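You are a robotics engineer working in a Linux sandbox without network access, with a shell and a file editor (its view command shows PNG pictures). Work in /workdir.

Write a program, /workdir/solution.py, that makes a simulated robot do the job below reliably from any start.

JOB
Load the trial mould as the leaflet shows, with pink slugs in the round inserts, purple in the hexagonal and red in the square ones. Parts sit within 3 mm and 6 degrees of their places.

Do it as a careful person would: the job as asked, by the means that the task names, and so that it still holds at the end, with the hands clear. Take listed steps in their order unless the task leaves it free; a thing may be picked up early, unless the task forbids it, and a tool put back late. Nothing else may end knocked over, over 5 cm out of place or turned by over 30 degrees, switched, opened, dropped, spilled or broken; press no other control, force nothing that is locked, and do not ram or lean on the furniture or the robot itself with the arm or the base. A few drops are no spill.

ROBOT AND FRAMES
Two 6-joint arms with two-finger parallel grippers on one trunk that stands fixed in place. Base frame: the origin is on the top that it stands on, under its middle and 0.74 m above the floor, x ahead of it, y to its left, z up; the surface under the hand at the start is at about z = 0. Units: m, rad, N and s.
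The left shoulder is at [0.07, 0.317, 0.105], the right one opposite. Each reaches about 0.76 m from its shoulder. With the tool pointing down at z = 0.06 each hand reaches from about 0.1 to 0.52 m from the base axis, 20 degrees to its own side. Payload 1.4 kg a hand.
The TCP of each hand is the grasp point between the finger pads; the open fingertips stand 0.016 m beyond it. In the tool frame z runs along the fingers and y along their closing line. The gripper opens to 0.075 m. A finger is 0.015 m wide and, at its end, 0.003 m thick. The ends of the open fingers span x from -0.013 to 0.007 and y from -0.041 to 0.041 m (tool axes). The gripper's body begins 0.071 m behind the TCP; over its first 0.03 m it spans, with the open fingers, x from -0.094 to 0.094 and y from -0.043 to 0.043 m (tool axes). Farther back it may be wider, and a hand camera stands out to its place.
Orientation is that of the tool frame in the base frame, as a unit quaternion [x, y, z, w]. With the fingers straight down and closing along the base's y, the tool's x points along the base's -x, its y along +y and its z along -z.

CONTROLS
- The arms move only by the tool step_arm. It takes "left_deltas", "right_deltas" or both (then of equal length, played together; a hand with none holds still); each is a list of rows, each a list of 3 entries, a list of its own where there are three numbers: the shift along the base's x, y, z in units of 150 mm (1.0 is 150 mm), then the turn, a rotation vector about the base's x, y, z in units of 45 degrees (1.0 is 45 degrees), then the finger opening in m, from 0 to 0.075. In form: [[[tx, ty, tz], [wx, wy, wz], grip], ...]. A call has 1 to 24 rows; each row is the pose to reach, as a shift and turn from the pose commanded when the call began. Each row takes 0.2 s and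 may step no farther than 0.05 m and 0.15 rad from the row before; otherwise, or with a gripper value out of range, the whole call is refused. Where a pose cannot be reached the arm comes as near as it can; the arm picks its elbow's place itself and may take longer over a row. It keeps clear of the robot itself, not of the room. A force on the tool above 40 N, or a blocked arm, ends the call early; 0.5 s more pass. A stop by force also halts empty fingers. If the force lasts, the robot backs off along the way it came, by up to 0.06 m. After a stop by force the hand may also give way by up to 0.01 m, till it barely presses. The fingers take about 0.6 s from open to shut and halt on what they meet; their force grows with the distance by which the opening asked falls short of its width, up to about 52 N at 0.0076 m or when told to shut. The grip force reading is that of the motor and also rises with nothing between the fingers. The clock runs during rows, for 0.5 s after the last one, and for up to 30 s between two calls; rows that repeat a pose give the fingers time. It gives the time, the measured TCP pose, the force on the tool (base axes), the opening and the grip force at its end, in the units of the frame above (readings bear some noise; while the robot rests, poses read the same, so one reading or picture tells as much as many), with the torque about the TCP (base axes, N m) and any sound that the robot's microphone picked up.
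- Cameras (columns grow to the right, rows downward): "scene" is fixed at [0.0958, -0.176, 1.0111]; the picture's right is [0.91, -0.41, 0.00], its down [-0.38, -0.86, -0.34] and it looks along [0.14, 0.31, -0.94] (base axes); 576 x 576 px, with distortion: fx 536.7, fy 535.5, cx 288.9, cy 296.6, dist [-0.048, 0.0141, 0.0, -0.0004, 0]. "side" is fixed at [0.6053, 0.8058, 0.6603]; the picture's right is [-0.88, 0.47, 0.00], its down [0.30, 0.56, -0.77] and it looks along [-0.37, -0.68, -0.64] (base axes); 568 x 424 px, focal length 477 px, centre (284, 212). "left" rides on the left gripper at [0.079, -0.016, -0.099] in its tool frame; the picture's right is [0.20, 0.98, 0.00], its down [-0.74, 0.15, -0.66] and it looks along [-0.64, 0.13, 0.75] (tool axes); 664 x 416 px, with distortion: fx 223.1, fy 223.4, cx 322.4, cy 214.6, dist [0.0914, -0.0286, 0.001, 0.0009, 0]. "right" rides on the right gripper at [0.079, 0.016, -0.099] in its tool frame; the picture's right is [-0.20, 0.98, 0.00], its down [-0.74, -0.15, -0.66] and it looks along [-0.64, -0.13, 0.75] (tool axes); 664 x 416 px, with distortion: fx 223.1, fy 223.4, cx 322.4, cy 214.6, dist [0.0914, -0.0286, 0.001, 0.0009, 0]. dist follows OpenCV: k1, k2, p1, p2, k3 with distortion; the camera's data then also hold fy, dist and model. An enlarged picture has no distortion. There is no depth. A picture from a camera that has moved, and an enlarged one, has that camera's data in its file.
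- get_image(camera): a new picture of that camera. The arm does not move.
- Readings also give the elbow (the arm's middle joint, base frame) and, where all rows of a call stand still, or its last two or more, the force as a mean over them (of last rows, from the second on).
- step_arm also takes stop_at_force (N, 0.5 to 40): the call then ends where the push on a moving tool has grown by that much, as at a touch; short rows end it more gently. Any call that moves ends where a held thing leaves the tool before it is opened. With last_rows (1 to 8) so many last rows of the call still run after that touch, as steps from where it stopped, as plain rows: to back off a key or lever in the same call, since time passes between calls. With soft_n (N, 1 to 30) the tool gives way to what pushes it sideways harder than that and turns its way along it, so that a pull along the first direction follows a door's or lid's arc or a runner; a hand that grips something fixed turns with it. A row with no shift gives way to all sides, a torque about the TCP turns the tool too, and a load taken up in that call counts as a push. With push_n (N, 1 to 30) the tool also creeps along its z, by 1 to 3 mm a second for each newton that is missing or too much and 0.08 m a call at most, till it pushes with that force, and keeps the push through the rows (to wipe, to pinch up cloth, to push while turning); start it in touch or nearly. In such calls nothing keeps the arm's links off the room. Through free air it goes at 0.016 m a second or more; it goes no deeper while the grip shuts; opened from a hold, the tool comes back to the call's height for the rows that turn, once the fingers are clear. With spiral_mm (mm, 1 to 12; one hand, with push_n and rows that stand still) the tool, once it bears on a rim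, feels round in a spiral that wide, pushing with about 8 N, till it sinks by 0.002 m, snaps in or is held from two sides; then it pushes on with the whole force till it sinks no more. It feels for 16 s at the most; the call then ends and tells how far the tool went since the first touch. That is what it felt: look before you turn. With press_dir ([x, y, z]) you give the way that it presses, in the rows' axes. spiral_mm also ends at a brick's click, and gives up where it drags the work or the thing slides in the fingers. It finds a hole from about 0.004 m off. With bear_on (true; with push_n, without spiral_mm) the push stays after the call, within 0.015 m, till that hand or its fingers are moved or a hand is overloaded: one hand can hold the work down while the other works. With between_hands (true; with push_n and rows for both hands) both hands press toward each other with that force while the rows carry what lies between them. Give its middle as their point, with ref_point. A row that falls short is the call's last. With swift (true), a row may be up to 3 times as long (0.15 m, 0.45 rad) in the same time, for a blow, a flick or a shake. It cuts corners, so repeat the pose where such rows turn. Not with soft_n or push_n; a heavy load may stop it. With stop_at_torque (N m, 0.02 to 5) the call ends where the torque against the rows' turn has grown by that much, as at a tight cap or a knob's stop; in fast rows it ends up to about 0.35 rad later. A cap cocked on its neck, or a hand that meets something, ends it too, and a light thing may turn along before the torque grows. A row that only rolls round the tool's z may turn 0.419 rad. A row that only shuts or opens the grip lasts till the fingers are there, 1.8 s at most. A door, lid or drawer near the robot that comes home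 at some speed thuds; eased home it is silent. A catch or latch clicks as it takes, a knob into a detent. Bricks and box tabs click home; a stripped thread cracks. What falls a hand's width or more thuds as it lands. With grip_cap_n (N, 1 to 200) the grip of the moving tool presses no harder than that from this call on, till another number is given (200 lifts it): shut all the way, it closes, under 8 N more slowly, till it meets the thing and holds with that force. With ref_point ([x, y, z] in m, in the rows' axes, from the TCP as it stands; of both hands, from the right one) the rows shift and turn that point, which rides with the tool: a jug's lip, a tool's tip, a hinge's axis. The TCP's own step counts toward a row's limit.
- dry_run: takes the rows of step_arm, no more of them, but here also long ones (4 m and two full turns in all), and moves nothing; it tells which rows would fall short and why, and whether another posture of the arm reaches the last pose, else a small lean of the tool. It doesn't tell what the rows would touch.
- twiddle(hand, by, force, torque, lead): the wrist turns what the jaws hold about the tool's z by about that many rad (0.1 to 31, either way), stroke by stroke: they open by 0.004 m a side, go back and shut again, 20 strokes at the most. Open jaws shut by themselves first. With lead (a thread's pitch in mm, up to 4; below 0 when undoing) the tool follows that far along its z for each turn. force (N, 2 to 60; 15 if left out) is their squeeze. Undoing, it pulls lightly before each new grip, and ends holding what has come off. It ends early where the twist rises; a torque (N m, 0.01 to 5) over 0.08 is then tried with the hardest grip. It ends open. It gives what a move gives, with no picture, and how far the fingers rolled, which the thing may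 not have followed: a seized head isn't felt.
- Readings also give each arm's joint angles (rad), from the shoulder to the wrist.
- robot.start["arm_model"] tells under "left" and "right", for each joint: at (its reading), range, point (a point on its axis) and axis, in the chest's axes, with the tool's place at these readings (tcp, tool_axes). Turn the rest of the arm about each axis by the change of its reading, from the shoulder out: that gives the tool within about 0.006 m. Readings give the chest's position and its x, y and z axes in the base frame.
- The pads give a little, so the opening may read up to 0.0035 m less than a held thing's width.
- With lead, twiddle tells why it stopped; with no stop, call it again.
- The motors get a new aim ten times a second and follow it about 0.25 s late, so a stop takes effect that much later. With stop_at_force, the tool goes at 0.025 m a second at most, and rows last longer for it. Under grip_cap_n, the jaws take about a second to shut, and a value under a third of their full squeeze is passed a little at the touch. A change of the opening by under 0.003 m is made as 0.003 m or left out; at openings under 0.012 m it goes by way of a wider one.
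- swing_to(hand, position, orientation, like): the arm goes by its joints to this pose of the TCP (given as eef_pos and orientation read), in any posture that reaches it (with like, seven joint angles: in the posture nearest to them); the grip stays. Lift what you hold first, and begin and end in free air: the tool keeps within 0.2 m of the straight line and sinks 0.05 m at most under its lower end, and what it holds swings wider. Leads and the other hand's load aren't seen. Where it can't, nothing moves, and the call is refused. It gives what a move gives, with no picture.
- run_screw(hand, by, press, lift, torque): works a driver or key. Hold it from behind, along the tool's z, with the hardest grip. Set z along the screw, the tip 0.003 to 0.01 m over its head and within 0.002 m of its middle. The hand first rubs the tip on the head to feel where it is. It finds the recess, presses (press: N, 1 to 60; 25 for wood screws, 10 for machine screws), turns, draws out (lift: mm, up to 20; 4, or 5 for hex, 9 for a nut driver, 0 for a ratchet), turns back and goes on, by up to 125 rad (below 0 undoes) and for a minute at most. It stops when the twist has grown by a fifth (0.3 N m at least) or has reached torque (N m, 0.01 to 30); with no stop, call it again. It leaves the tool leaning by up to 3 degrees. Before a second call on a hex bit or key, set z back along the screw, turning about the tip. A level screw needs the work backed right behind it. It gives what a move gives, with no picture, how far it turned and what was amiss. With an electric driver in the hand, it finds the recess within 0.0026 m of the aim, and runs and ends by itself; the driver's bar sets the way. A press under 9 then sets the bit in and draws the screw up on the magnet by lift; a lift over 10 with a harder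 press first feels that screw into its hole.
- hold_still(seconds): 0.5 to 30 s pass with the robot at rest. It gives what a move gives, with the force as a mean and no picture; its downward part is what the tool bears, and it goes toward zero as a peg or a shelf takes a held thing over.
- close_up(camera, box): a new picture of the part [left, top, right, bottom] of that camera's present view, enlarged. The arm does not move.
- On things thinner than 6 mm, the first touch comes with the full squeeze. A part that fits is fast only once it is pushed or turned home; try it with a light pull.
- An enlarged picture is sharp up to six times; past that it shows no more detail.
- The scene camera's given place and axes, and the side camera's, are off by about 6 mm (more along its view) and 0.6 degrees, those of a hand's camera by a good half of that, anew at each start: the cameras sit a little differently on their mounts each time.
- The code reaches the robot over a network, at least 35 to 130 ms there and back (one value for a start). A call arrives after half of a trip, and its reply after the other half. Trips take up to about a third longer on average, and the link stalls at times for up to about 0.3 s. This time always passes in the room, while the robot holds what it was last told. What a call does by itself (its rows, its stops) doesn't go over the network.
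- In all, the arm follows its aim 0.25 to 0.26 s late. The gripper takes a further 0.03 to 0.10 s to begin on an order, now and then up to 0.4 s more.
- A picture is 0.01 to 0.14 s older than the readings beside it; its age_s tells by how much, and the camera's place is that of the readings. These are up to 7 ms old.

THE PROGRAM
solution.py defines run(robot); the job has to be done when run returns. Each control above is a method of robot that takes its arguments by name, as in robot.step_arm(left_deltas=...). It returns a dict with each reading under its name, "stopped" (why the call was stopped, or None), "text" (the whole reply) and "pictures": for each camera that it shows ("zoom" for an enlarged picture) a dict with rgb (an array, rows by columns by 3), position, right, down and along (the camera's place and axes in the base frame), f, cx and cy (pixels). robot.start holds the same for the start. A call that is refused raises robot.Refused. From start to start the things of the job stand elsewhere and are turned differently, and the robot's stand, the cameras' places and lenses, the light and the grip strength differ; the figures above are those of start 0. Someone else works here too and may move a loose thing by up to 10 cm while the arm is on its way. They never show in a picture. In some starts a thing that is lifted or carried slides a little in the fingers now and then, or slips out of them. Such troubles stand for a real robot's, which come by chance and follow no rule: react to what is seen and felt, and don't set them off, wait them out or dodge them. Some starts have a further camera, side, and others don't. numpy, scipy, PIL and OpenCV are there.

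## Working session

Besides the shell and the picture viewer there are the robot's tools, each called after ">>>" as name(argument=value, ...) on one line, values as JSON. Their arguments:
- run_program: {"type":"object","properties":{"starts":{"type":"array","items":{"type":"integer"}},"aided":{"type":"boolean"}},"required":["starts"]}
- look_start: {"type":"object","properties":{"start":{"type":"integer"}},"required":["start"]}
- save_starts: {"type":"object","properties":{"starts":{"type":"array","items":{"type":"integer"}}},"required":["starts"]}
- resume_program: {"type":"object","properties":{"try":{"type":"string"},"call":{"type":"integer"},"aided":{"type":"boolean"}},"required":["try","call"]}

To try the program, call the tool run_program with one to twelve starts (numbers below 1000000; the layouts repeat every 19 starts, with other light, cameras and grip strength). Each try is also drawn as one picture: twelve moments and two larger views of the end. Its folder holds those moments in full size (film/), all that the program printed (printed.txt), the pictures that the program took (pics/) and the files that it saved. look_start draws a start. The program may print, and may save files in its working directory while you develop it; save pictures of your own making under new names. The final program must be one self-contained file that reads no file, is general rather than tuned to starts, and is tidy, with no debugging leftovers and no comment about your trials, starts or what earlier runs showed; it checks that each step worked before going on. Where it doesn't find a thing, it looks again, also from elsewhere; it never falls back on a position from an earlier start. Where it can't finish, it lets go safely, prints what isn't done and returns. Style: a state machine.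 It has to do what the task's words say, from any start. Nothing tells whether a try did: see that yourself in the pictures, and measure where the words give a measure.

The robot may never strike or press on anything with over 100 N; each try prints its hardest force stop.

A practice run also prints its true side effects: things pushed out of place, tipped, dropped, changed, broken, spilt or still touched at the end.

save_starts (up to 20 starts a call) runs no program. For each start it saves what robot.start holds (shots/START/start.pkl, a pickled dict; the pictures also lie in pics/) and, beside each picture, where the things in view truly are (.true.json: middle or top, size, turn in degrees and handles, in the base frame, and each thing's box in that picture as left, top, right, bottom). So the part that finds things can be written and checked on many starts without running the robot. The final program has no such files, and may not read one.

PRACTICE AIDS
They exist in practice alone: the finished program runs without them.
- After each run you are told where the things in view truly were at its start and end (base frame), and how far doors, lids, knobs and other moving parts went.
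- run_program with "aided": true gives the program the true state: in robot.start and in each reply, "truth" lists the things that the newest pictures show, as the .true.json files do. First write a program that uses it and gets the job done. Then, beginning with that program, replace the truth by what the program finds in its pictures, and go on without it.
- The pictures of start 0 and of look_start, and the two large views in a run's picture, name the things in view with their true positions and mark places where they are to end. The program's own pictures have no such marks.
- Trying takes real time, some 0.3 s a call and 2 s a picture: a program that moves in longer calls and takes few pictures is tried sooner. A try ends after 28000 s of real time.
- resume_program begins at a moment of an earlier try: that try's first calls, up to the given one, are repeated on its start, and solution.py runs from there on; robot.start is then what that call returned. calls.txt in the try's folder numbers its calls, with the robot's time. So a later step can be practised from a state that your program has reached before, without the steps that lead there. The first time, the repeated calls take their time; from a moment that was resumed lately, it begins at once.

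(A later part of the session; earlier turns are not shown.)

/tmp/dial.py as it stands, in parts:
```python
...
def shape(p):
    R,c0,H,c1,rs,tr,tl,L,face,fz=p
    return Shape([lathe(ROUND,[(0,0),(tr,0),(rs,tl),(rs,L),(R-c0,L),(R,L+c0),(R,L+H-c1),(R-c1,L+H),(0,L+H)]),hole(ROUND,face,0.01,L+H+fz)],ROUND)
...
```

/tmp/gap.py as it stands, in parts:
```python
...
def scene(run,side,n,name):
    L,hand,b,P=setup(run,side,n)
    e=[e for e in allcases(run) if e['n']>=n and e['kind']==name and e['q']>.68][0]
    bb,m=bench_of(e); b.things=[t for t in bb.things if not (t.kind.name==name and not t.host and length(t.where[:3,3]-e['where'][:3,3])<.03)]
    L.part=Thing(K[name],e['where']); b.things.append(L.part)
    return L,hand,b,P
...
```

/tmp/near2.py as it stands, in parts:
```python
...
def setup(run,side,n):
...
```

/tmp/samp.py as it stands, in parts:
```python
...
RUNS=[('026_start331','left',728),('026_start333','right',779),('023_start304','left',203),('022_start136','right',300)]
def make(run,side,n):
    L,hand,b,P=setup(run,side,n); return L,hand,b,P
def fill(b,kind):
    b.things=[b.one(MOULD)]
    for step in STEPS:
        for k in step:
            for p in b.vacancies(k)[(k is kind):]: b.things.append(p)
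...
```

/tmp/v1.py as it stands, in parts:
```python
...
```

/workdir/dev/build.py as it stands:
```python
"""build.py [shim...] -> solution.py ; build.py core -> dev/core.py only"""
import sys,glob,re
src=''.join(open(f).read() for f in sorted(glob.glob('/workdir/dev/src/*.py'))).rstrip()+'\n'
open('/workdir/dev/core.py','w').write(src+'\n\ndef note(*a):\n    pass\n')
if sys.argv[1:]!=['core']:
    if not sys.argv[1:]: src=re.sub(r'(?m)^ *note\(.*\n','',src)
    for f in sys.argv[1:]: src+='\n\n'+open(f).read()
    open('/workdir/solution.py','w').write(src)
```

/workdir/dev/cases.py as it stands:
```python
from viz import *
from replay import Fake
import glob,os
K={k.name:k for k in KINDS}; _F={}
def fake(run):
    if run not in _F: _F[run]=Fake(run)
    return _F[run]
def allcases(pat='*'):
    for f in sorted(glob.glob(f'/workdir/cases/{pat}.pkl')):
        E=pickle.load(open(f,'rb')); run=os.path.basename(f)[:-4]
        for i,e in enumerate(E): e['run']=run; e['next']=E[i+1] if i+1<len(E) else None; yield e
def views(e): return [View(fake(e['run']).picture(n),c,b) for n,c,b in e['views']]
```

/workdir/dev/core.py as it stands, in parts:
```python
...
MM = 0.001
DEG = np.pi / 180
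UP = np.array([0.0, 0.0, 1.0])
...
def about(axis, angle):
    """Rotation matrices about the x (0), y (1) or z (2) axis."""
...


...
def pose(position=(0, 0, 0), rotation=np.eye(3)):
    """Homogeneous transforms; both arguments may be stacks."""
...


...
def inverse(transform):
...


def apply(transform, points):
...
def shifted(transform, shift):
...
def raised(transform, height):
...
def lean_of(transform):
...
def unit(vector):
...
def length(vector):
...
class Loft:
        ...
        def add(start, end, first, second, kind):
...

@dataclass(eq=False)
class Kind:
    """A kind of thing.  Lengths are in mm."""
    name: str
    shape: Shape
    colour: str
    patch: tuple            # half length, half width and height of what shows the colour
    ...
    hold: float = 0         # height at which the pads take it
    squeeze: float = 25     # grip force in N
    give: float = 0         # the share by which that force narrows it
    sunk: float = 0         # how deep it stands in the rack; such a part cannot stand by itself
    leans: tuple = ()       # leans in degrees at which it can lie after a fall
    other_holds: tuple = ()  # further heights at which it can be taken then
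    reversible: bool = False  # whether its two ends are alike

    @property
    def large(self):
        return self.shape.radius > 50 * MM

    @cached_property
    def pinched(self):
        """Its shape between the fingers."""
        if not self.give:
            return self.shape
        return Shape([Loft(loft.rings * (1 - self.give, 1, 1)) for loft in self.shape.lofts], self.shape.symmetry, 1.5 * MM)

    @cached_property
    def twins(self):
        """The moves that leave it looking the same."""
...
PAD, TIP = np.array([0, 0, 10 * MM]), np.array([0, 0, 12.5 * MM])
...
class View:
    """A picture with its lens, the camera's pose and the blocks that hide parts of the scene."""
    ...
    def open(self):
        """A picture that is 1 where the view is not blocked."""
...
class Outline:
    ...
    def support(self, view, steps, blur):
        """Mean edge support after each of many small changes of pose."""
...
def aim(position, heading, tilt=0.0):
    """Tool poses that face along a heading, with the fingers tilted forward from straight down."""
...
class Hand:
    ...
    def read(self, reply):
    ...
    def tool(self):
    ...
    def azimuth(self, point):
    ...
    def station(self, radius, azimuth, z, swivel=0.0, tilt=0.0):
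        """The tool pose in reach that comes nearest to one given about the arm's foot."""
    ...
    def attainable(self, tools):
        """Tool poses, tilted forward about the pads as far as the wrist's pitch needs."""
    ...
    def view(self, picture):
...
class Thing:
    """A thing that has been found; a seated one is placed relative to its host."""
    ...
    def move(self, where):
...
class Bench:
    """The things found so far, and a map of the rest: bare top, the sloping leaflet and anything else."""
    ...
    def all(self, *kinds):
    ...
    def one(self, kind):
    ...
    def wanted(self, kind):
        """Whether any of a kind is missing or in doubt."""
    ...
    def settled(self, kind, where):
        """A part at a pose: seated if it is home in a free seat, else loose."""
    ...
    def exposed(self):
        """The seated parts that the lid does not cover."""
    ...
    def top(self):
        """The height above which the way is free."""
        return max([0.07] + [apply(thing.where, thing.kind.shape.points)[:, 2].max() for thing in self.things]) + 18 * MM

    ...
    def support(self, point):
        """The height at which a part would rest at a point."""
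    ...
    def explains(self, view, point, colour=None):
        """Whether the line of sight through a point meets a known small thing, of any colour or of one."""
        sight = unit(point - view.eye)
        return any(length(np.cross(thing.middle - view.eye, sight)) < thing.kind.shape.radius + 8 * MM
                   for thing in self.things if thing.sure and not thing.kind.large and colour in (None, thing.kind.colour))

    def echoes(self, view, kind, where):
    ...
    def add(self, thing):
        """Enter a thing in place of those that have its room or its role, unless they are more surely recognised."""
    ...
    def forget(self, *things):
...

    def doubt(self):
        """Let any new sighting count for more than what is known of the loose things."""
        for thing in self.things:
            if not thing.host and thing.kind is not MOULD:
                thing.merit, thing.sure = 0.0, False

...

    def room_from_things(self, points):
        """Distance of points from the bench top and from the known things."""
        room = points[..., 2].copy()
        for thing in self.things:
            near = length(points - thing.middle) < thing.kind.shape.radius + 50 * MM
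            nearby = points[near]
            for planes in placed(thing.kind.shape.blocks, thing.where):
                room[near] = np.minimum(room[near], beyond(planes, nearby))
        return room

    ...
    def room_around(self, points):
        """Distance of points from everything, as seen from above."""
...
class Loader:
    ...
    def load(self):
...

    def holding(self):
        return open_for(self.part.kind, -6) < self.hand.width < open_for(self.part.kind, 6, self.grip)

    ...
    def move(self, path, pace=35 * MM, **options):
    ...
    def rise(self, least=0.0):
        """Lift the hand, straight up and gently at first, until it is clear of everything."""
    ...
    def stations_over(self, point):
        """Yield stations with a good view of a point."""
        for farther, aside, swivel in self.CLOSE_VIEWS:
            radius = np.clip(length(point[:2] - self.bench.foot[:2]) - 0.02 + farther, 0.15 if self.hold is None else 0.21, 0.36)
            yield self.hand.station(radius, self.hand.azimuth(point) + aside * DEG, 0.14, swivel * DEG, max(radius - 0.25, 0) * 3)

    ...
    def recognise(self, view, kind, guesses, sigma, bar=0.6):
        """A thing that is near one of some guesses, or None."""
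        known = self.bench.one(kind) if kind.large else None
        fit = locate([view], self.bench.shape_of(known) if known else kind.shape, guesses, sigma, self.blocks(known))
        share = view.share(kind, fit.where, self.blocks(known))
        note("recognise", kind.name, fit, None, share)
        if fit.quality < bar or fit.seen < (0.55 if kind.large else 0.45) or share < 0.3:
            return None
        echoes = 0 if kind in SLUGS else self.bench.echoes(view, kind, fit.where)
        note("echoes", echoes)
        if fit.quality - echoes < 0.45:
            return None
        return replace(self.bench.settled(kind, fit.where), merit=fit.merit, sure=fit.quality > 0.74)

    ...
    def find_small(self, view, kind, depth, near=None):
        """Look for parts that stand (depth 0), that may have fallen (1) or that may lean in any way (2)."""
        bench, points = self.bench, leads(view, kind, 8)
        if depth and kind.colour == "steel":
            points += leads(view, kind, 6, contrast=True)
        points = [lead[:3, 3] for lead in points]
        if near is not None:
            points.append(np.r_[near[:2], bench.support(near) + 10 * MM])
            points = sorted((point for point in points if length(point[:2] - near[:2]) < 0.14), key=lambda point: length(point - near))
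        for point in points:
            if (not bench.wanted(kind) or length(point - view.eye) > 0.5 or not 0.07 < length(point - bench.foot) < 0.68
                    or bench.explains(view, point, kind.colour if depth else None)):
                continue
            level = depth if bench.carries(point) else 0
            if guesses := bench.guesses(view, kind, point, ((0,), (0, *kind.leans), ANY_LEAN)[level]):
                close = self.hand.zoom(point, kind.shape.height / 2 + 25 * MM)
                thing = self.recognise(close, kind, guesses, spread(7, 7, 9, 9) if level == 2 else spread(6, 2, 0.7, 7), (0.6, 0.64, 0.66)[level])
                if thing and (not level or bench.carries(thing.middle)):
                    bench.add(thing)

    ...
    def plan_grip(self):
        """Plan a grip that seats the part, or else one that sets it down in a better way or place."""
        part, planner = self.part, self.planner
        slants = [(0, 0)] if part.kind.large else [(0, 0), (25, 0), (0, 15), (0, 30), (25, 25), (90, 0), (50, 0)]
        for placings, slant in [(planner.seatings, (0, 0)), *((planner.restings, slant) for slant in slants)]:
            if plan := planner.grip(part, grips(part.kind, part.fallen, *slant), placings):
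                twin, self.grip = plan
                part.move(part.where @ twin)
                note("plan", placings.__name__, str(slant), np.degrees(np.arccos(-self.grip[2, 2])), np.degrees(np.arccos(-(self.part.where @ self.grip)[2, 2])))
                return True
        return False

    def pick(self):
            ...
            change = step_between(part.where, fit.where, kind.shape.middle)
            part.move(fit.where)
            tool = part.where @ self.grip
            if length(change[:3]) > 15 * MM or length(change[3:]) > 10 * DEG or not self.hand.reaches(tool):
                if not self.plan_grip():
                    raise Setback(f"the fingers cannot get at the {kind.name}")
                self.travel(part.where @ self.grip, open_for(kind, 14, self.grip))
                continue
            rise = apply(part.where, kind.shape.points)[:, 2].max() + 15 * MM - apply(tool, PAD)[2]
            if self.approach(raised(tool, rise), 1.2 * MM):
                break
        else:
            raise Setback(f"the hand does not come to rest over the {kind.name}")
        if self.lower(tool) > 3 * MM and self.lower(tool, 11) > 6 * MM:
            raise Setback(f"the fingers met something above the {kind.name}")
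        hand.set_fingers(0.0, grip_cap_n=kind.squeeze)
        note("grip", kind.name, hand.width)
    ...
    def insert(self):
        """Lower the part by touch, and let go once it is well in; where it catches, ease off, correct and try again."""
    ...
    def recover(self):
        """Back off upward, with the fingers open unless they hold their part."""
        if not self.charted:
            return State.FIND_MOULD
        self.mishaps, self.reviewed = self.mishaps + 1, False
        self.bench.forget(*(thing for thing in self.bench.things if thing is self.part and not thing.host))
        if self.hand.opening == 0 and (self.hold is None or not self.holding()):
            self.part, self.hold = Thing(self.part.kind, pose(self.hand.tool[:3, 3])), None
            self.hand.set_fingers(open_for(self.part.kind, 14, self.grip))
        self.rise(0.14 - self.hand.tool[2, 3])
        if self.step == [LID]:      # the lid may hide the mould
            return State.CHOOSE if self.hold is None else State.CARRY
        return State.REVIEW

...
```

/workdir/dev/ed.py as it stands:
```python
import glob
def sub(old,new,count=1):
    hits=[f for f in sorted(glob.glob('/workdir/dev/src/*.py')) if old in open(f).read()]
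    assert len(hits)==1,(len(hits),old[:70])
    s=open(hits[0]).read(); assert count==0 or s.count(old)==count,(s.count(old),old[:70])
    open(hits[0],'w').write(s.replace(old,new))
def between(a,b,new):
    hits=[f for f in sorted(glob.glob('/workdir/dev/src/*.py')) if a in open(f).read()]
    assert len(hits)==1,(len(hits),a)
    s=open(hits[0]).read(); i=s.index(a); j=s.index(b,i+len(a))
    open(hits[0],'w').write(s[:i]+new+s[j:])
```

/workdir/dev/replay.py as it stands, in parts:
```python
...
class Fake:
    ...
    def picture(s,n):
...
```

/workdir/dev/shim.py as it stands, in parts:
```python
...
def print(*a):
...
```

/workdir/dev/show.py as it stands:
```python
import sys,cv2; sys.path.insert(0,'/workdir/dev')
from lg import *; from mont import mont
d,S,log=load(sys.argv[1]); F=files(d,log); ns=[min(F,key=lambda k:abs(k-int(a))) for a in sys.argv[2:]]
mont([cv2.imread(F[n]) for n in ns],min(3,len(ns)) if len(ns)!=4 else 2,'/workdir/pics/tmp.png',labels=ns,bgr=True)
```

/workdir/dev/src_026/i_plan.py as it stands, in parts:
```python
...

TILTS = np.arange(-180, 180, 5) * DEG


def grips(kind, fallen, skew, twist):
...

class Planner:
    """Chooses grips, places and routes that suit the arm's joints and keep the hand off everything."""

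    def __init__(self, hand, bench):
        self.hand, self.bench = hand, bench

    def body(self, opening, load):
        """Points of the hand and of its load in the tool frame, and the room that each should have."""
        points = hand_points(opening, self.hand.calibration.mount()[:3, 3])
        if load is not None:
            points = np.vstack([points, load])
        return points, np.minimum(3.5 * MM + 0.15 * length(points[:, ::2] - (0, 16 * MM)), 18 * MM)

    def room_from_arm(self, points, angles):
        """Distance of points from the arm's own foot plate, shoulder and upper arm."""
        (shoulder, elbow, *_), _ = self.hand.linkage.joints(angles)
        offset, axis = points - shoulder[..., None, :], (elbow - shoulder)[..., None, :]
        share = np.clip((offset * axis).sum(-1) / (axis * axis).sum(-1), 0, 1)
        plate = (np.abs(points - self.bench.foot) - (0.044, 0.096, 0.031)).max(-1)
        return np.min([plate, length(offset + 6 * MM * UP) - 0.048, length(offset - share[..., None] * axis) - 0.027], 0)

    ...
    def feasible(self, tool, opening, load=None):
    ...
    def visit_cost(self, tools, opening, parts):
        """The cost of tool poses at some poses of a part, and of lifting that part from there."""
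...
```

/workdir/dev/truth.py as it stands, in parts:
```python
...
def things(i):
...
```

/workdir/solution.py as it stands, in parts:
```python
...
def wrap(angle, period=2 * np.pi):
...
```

```bash
cd /workdir && cat /tmp/c330.txt; cat > /tmp/fs.py <<'EOF'
import sys,time; sys.path.insert(0,'/tmp')
from near2 import *
import core
def bench2(e,foot):
    b=Bench(foot); b.bare[:]=True
    for name,where,host in e['things']: b.things.append(Thing(K[name],where))
    for t,(name,where,host) in zip(b.things,e['things']):
        if host: t.host=b.one(t.kind.host); t.local=inverse(t.host.where)@where; t.seat=int(np.argmin([length(s[:3,3]-t.local[:3,3]) for s in t.kind.seats]))
    return b
run,side,n0,kind=sys.argv[1],sys.argv[2],int(sys.argv[3]),K[sys.argv[4]]
E=list(allcases(run)); F=fake(run)
drop=[e for e in E if e['n']<n0 and e['hold'] is not None or e['n']<n0 and e['tag']=='hold'][-1]
from lg import load
notes=open(F.d+'/notes.txt').read().split('\n'); near=[l for l in notes if ' inject ' in l and 'plan' not in l and int(l.split()[0])<n0][-1]
near=np.array([float(x) for x in near.split('[')[1].strip(']').split()])*MM; print(near)
L,hand,b,P=setup(run,side,n0); seen=set()
def nt(tag,*a):
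    if tag=='recognise': print('   ',a[0],'q%.2f s%.2f c%.2f'%(a[1].quality,a[1].seen,a[3]),a[1].where[:3,3]/MM,'%.0f'%(lean_of(a[1].where)/DEG))
core.note=nt
for e in E:
    if e['n']<n0: continue
    n=e['n']
    while F.calls[n-1][0]!='get_image': n-=1
    if n in seen: continue
    seen.add(n); v=View(F.picture(n),e['views'][0][1],e['views'][0][2]); L.bench=b=bench2(e,hand.linkage.foot); hand.zoom=lambda *a: v
    t=time.time(); L.find_small(v,kind,2,near); print(n,[(x.middle/MM,lean_of(x.where)/DEG,x.sure) for x in b.all(kind) if not x.host],'%.0fs'%(time.time()-t))
EOF
python /tmp/fs.py 026_start336 right 768 thermometer
```

```text
[ 0.28 -0.29  0.11]
    thermometer q0.31 s0.78 c1.00 [ 253.97 -329.7    83.09] 95
    thermometer q0.33 s0.76 c1.00 [ 254.19 -251.83   83.04] 95
    thermometer q0.33 s0.77 c1.00 [ 253.56 -241.26   81.1 ] 92
    thermometer q0.47 s0.68 c0.86 [ 310.59 -350.94   55.32] 51
    thermometer q0.39 s0.48 c0.85 [ 242.48 -219.12   57.68] 44
    thermometer q0.46 s0.75 c0.17 [ 317.53 -217.43   74.19] 44
767 [] 33s
    thermometer q0.30 s0.75 c1.00 [ 226.38 -270.75   79.69] 61
    thermometer q0.56 s0.87 c0.98 [ 308.7  -284.61  105.4 ] 85
    thermometer q0.59 s0.69 c1.00 [ 330.77 -295.53   41.65] 25
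    thermometer q0.35 s0.76 c0.78 [ 281.7  -181.95  102.46] 121
    thermometer q0.39 s0.81 c0.91 [ 250.16 -217.79   94.85] 104
771 [] 24s
    thermometer q0.33 s0.77 c1.00 [ 251.4  -259.2    84.35] 93
    thermometer q0.38 s0.78 c0.80 [ 198.3  -331.06   75.61] 83
    thermometer q0.47 s0.67 c0.84 [ 311.01 -351.13   53.82] 49
    thermometer q0.37 s0.75 c0.92 [ 303.56 -229.81   65.09] 47
    thermometer q0.49 s0.62 c0.93 [ 254.17 -225.82   87.91] 98
    thermometer q0.51 s0.75 c0.19 [ 314.37 -219.51   75.02] 44
    thermometer q0.51 s0.75 c0.19 [ 314.61 -219.45   74.75] 44
778 [] 27s
```

```bash
cd /workdir && grep -E "thermometer q0.[789]" runs/026_start336/notes.txt | tail -12; grep inject runs/026_start336/notes.txt | tail -1; python dev/show.py 026_start336 761 771 778 786 793 801; ls cases | tail -3
```

```text
748  pick thermometer q0.86 s0.95 c0.82 at(442 -235 9.7|0.0) d(0.1 0.5 0.8|0.2 -0.1)
750  pick thermometer q0.89 s0.91 c0.76 at(442 -236 9.8|0.1) d(0.4 -0.8 0.1|0.1 -0.5)
754  hold thermometer q0.89 s0.75 c0.00 at(443 -235 105.0|0.6) d(-0.3 0.7 0.1|0.3 -0.0)
1107  recognise thermometer q0.86 s0.20 c0.83 at(325 -167 14.7|82.6)
1343  recognise thermometer q0.75 s0.71 c0.91 at(281 -288 85.6|1.4)
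1348  pick thermometer q0.91 s0.83 c0.90 at(282 -288 87.3|0.3) d(0.9 0.0 1.8|1.2 0.1)
1350  pick thermometer q0.90 s0.81 c0.88 at(282 -288 87.5|0.2) d(0.1 0.6 0.1|0.2 -0.4)
1354  hold thermometer q0.90 s0.70 c0.00 at(282 -288 104.9|0.2) d(0.4 -0.4 0.3|0.2 0.3)
1358  hold thermometer q0.88 s0.70 c0.00 at(287 -281 105.1|0.6) d(0.0 0.0 0.0|0.1 0.1)
1361  hold thermometer q0.85 s0.70 c0.00 at(286 -280 92.5|0.5) d(-0.0 0.0 -0.0|0.1 0.1)
1366  check thermometer q0.88 s0.82 c0.00 at(287 -279 67.2|0.6) d(-0.4 1.0 -0.1|0.7 -0.1)
1370  inspect thermometer q0.89 s0.92 c0.95 at(286 -279 67.2|0.5) d(0.2 0.2 0.1|0.3 0.1)
757  inject above [ 281.7911 -287.5113  105.7641]
026_start331.pkl
026_start333.pkl
026_start336.pkl
```

View /workdir/pics/tmp.png

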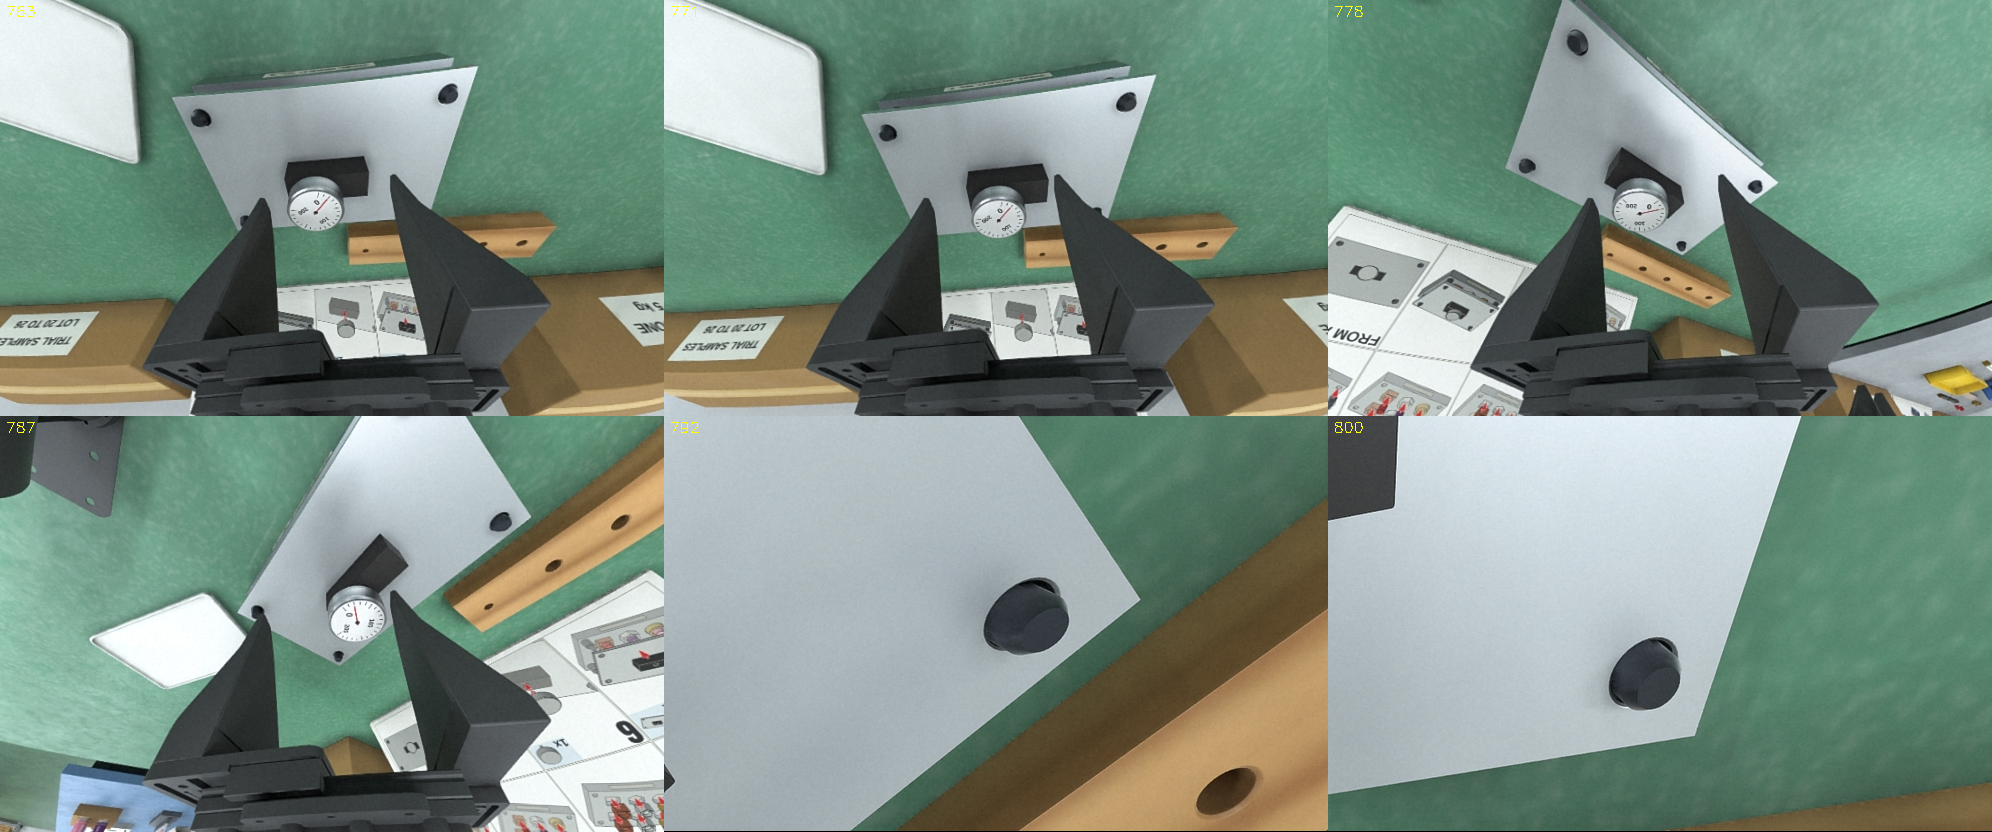

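```bash
cd /workdir && cat > /tmp/e3.py <<'EOF'
import sys; sys.path.insert(0,'/workdir/dev')
from ed import *
sub('''        sight = unit(point - view.eye)
        return any(length(np.cross(thing.middle - view.eye, sight)) < thing.kind.shape.radius + 8 * MM
                   for thing in self.things if thing.sure and not thing.kind.large and colour in (None, thing.kind.colour))
''','''        sight, shown = unit(point - view.eye), self.exposed() + [thing for thing in self.things if not thing.host]
        return any(length(np.cross(thing.middle - view.eye, sight)) < thing.kind.shape.radius + 8 * MM
                   for thing in shown if thing.sure and not thing.kind.large and colour in (None, thing.kind.colour))
''')
between('''        points = [lead[:3, 3] for lead in points]''','''            level = depth if bench.carries''','''        points = [lead[:3, 3] for lead in points]
        if near is not None:
            near = np.r_[near[:2], bench.support(near) + 12 * MM]
            points = sorted((point for point in [near, *points] if length(point - near) < 0.15), key=lambda point: length(point - near))
        for point in points:
            if (not bench.wanted(kind) or length(point - view.eye) > 0.5 or not 0.05 < length(point - bench.foot) < 0.68
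                    or point is not near and bench.explains(view, point, kind.colour if depth else None)):
                continue
''')
sub('''            yield self.hand.station(radius, self.hand.azimuth(point) + aside * DEG, 0.14, swivel * DEG, max(radius - 0.25, 0) * 3)''',
'''            yield self.hand.station(radius, self.hand.azimuth(point) + aside * DEG, self.lookout,
                                    swivel * DEG, max(radius - 0.25, 0) * 3)''')
sub('''    def holding(self):''','''    @property
    def lookout(self):
        """A height for the hand that also clears a part which has come to lie on the others."""
        return self.bench.top() + 52 * MM

    def holding(self):''')
sub('''        self.rise(0.14 - self.hand.tool[2, 3])''','''        self.rise(self.lookout - self.hand.tool[2, 3])''')
EOF
python /tmp/e3.py && python dev/build.py core && python /tmp/fs.py 026_start336 right 768 thermometer; ls cases | tail -4
```

```text
[ 0.28 -0.29  0.11]
    thermometer q0.83 s0.92 c1.00 [ 281.12 -287.89   86.88] 2
767 [(array([ 281.41, -287.52,  103.87]), np.float64(1.585177178338415), np.True_)] 3s
    thermometer q0.85 s0.90 c0.98 [ 280.5  -288.62   87.29] 1
771 [(array([ 280.78, -288.41,  104.29]), np.float64(1.1567255002721202), np.True_)] 3s
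    thermometer q0.79 s0.91 c0.99 [ 280.65 -287.63   88.13] 1
778 [(array([ 280.79, -287.52,  105.13]), np.float64(0.596543924563554), np.True_)] 3s
026_start330.pkl
026_start331.pkl
026_start333.pkl
026_start336.pkl
```

```bash
cd /workdir && cat > /tmp/e4.py <<'EOF'
import sys; sys.path.insert(0,'/workdir/dev')
from ed import *
sub('''        return self.bench.top() + 52 * MM''','''        return min(self.bench.top() + 52 * MM, 0.165)''')
sub('''    @property
    def fallen(self):''','''    @property
    def heights(self):
        """The heights of its lowest and its highest point."""
        return np.sort(apply(self.where, self.kind.shape.points)[:, 2])[[0, -1]]

    @property
    def fallen(self):''')
sub('''[apply(thing.where, thing.kind.shape.points)[:, 2].max() for thing in self.things]''','''[thing.heights[1] for thing in self.things]''')
sub('''            rise = apply(part.where, kind.shape.points)[:, 2].max() + 15 * MM - apply(tool, PAD)[2]''','''            rise = part.heights[1] + 15 * MM - apply(tool, PAD)[2]''')
sub('''        part, planner = self.part, self.planner
        slants =''','''        part, planner = self.part, self.planner
        sunk = self.bench.support(part.middle) - part.heights[0]
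        if part.fallen and 0 < sunk < 10 * MM:      # seen from afar, it may seem to lie too low
            part.move(raised(part.where, sunk))
        slants =''')
sub('''        return replace(self.bench.settled(kind, fit.where), merit=fit.merit, sure=fit.quality > 0.74)''',
'''        thing = replace(self.bench.settled(kind, fit.where), merit=fit.merit, sure=fit.quality > 0.74)
        return None if self.charted and thing.heights[0] < -15 * MM else thing''')
EOF
python /tmp/e4.py && python dev/build.py core && python /tmp/fs.py 026_start330 $(grep -q '^ *[0-9]* *learn mould.*at([0-9]* -' runs/026_start330/notes.txt && echo right || echo left) 785 thermometer; cat > /tmp/gap2.py <<'EOF'
import sys; sys.path.insert(0,'/tmp')
from gap import *
import core; core.note=print
for a in (('026_start331','left',728,'guide pin'),('026_start333','right',779,'thermometer')):
    L,hand,b,P=scene(*a); print(L.plan_grip())
EOF
python /tmp/gap2.py
```

```text
[ 0.3  -0.31  0.11]
    thermometer q0.76 s0.90 c1.00 [ 294.2  -308.98   88.07] 2
784 [(array([ 294.53, -308.59,  105.06]), np.float64(1.735867492350194), np.True_)] 6s
    thermometer q0.78 s0.91 c0.96 [ 294.79 -310.09   88.65] 1
788 [(array([ 295.19, -309.89,  105.65]), np.float64(1.494200398745757), np.True_)] 6s
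    thermometer q0.79 s0.91 c0.99 [ 294.3  -308.21   88.23] 1
796 [(array([ 294.62, -307.96,  105.22]), np.float64(1.3634503272537886), np.True_)] 5s
False
False
```

```bash
cd /workdir && sed -i 's/    print(a,.foot./    L.plan_grip(); print(a,"foot"/' /tmp/gap.py && python /tmp/gap.py
```

```text
('026_start331', 'left', 728, 'guide pin') foot [0.06 0.3  0.  ] rel [60.68 76.66  9.29] axis [-0.64 -0.77 -0.03] gap 58.97319447307296 mould [182.84  59.31  14.  ] -93.40096411321339
(0, 0) 6912 1133 known ok 52 own ok 441 best own when known ok -20.746793839097617 best known when own ok -0.017907807661716124
(25, 0) 6912 1411 known ok 69 own ok 578 best own when known ok -5.248816765260803 best known when own ok 0.7120794952765609
(25, 25) 13824 2817 known ok 166 own ok 1170 best own when known ok -4.4803337315498935 best known when own ok 0.6169065679353624
(90, 0) 6912 1896 known ok 840 own ok 240 best own when known ok -10.26438070570719 best known when own ok -0.7306050537626114
(50, 0) 6912 1658 known ok 85 own ok 623 best own when known ok -0.06287525754981177 best known when own ok 0.3929491224763705
('026_start333', 'right', 779, 'thermometer') foot [ 0.06 -0.3   0.  ] rel [ 65.15 -44.93  17.38] axis [ 0.    0.02 -1.  ] gap 24.009001183716933 mould [152.86 -53.26  14.  ] -92.72063649075984
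(0, 0) 3456 804 known ok 19 own ok 158 best own when known ok -24.896524693574122 best known when own ok -0.7445881663731435
(25, 0) 3456 809 known ok 0 own ok 296 best own when known ok -99.0 best known when own ok -1.7563427463810308
(25, 25) 6912 1627 known ok 0 own ok 575 best own when known ok -99.0 best known when own ok -1.7636835815834149
(90, 0) 3456 0 known ok 0 own ok 0 best own when known ok -99.0 best known when own ok -9.0
(50, 0) 3456 863 known ok 0 own ok 443 best own when known ok -99.0 best known when own ok -3.797364991578868
```

```bash
cd /workdir && cat >> dev/src/i_plan.py <<'EOF'
    def stroke(self, thing, distance):
        """Tool poses from and to which the fingertips push a part towards open ground, or None."""
        bench, probes = self.bench, apply(thing.where, thing.kind.shape.probes)
        ways = about(2, np.arange(0, 360, 15) * DEG)[..., 0]
        track = probes + (np.linspace(0, distance, 5)[:, None, None] * ways)[..., None, :]
        rest = replace(self, bench=bench.without(thing))
        room = np.minimum(rest.bench.room_from_things(track + 2 * MM * UP), bench.room_from_foot(track)).min(-1)
        middles = thing.middle + distance * ways
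        worth = np.minimum(length(middles - bench.foot), 0.2) + np.minimum(rest.bench.room_around(middles), 0.05)
        behind = ((thing.middle - probes) @ ways.T).max(0) + 10 * MM
        tips = thing.middle * (1, 1, 0) - behind[:, None] * ways + (thing.heights[0] + 7 * MM) * UP
        rotations = np.array([aim((0, 0, 0), self.hand.azimuth(thing.middle) + swivel * DEG, tilt * DEG)[:3, :3] @ about(0, side * DEG)
                              for swivel in range(-135, 136, 15) for tilt in range(-50, 51, 10) for side in range(-45, 46, 15)])
        strokes = []
        for way in np.flatnonzero(room.min(0) > min(room[0, 0], 0) - 2 * MM):
            starts = pose(tips[way], rotations) @ pose(-TIP)
            cost = self.visit_cost(starts, NARROW, thing.where)
            for start, price in zip(starts[np.isfinite(cost)], cost[np.isfinite(cost)]):
                end = self.hand.attainable(shifted(start, (distance + 6 * MM) * ways[way]))
                strokes.append((price + rest.cost(end[None], NARROW)[0] - 60 * worth[way], start, end))
        strokes = sorted((stroke for stroke in strokes if np.isfinite(stroke[0])), key=lambda stroke: stroke[0])
        return next(((start, end) for _, start, end in strokes[:16] if self.feasible(start, NARROW) and self.feasible(end, NARROW)), None)


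EOF
python - <<'EOF'
import sys; sys.path.insert(0,'/workdir/dev')
from ed import *
f='/workdir/dev/src/i_plan.py'; s=open(f).read(); s=s.replace('None)\n\n\n    def stroke','None)\n\n    def stroke'); open(f,'w').write(s)
sub('''class Planner:
    """Chooses grips, places and routes that suit the arm's joints and keep the hand off everything."""

    def __init__(self, hand, bench):
        self.hand, self.bench = hand, bench
''','''@dataclass
class Planner:
    """Chooses grips, places and routes that suit the arm's joints and keep the hand off everything."""
    hand: Hand
    bench: Bench
''')
sub('''TILTS = np.arange(-180, 180, 5) * DEG
''','''TILTS = np.arange(-180, 180, 5) * DEG
NARROW = 3 * MM     # the opening of fingers that push
''')
sub('''        plate = (np.abs(points - self.bench.foot) - (0.044, 0.096, 0.031)).max(-1)
        return np.min([plate, length''','''        return np.min([self.bench.room_from_foot(points), length''')
sub('''    def room_from_things(self, points):''','''    def room_from_foot(self, points):
        return (np.abs(points - self.foot) - (0.044, 0.096, 0.031)).max(-1)

    def room_from_things(self, points):''')
sub('''    def doubt(self):''','''    def without(self, thing):
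        rest = copy(self)
        rest.forget(thing)
        return rest

    def doubt(self):''')
EOF
python dev/build.py core; cat > /tmp/rk.py <<'EOF'
import sys; sys.path.insert(0,'/tmp')
from samp import *
from gap import scene
S=[make(*r) for r in RUNS]
def cases():
    for a in (('026_start331','left',728,'guide pin'),('026_start333','right',779,'thermometer')): yield scene(*a)
    for f in ('/tmp/samp1.pkl','/tmp/samp2.pkl'):
        for r,name,w,ok in pickle.load(open(f,'rb')):
            if not ok:
                L,hand,b,P=S[r]; fill(b,K[name]); L.part=Thing(K[name],w); b.things.append(L.part); yield S[r]
for i,(L,hand,b,P) in enumerate(cases()):
    if i%2!=int(sys.argv[1]): continue
    part=L.part; t=time.time(); o='%d %s lean%.0f rel%s'%(i,part.kind.name,lean_of(part.where)/DEG,((part.middle-b.foot)[:2]/MM).round())
    for k in range(3):
        s=P.stroke(part,.04)
        if s is None: o+=' NO STROKE'; break
        d=s[1][:3,3]-s[0][:3,3]; d=unit(d*(1,1,0))*.04; o+=' | d%s L%.0f c%.1f'%((d[:2]/MM).round(),np.degrees(np.arccos(-s[0][2,2])),P.cost(s[0][None],NARROW)[0])
        part.move(shifted(part.where,d))
        if L.plan_grip(): o+=' GRIP'; break
    print(o,'%.0fs'%(time.time()-t),flush=True)
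EOF
export OMP_NUM_THREADS=1 OPENBLAS_NUM_THREADS=1; (timeout 560 python /tmp/rk.py 0 > /tmp/s1.txt 2>&1 &); timeout 560 python /tmp/rk.py 1 > /tmp/s2.txt 2>&1; sleep 20; cat /tmp/s1.txt /tmp/s2.txt | sort -n
```

```text
0 guide pin lean92 rel[61. 77.] NO STROKE 3s
1 thermometer lean179 rel[ 65. -45.] NO STROKE 1s
2 square insert lean90 rel[56. 19.] NO STROKE 2s
3 round insert lean90 rel[95.  3.] | d[ 0. 40.] L15 c1.9 | d[ 0. 40.] L15 c2.3 GRIP 20s
4 guide pin lean90 rel[ 84. -85.] | d[ 10. -39.] L15 c2.1 GRIP 7s
5 pink slug lean90 rel[ 57. -25.] NO STROKE 2s
6 guide pin lean90 rel[ 85. -71.] | d[-10.  39.] L10 c0.4 NO STROKE 9s
7 hexagonal insert lean180 rel[ 57. -81.] | d[-0. 40.] L18 c1.3 NO STROKE 5s
8 guide pin lean90 rel[60. 34.] | d[ -0. -40.] L46 c1.8 NO STROKE 7s
9 guide pin lean90 rel[ 91. -94.] | d[ 10. -39.] L30 c1.5 GRIP 37s
10 thermometer lean50 rel[71. 28.] NO STROKE 2s
11 hexagonal insert lean90 rel[96. 15.] | d[  0. -40.] L15 c0.7 GRIP 2s
12 guide pin lean90 rel[ 77. -24.] | d[-10. -39.] L30 c1.8 GRIP 6s
13 square insert lean0 rel[64.  9.] NO STROKE 1s
14 round insert lean90 rel[87.  8.] | d[ 10. -39.] L25 c1.7 GRIP 4s
15 square insert lean90 rel[ 91. -26.] | d[-0. 40.] L15 c0.7 | d[ 0. 40.] L15 c2.3 GRIP 6s
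16 thermometer lean50 rel[ 75. -39.] NO STROKE 1s
17 pink slug lean0 rel[ 66. -18.] NO STROKE 1s
18 hexagonal insert lean180 rel[62. 19.] | d[ -0. -40.] L36 c1.9 NO STROKE 2s
19 round insert lean0 rel[ 64. -85.] | d[ 0. 40.] L18 c0.8 NO STROKE 3s
20 hexagonal insert lean180 rel[89. 43.] | d[-0. 40.] L15 c1.7 GRIP 8s
21 guide pin lean90 rel[61. -5.] NO STROKE 1s
22 hexagonal insert lean180 rel[62. 15.] NO STROKE 1s
23 square insert lean90 rel[ 66. -33.] NO STROKE 1s
```

```bash
cd /workdir && cp dev/src/i_plan.py /tmp/i_plan_stroke.py && cp dev/src_026/i_plan.py dev/src/i_plan.py && python - <<'EOF'
import sys; sys.path.insert(0,'/workdir/dev')
from ed import *
between('''    def room_from_foot(''','''    def room_from_things(''','')
between('''    def without(''','''    def doubt(''','')
between('''def wrap(''','''def unit(''','')
EOF
grep -n "wrap(" dev/src/*; diff -r dev/src_026 dev/src | grep -c '^[<>]'; python dev/build.py dev/shim.py && python -c "import ast;ast.parse(open('/workdir/solution.py').read())"
```

```text
92
```

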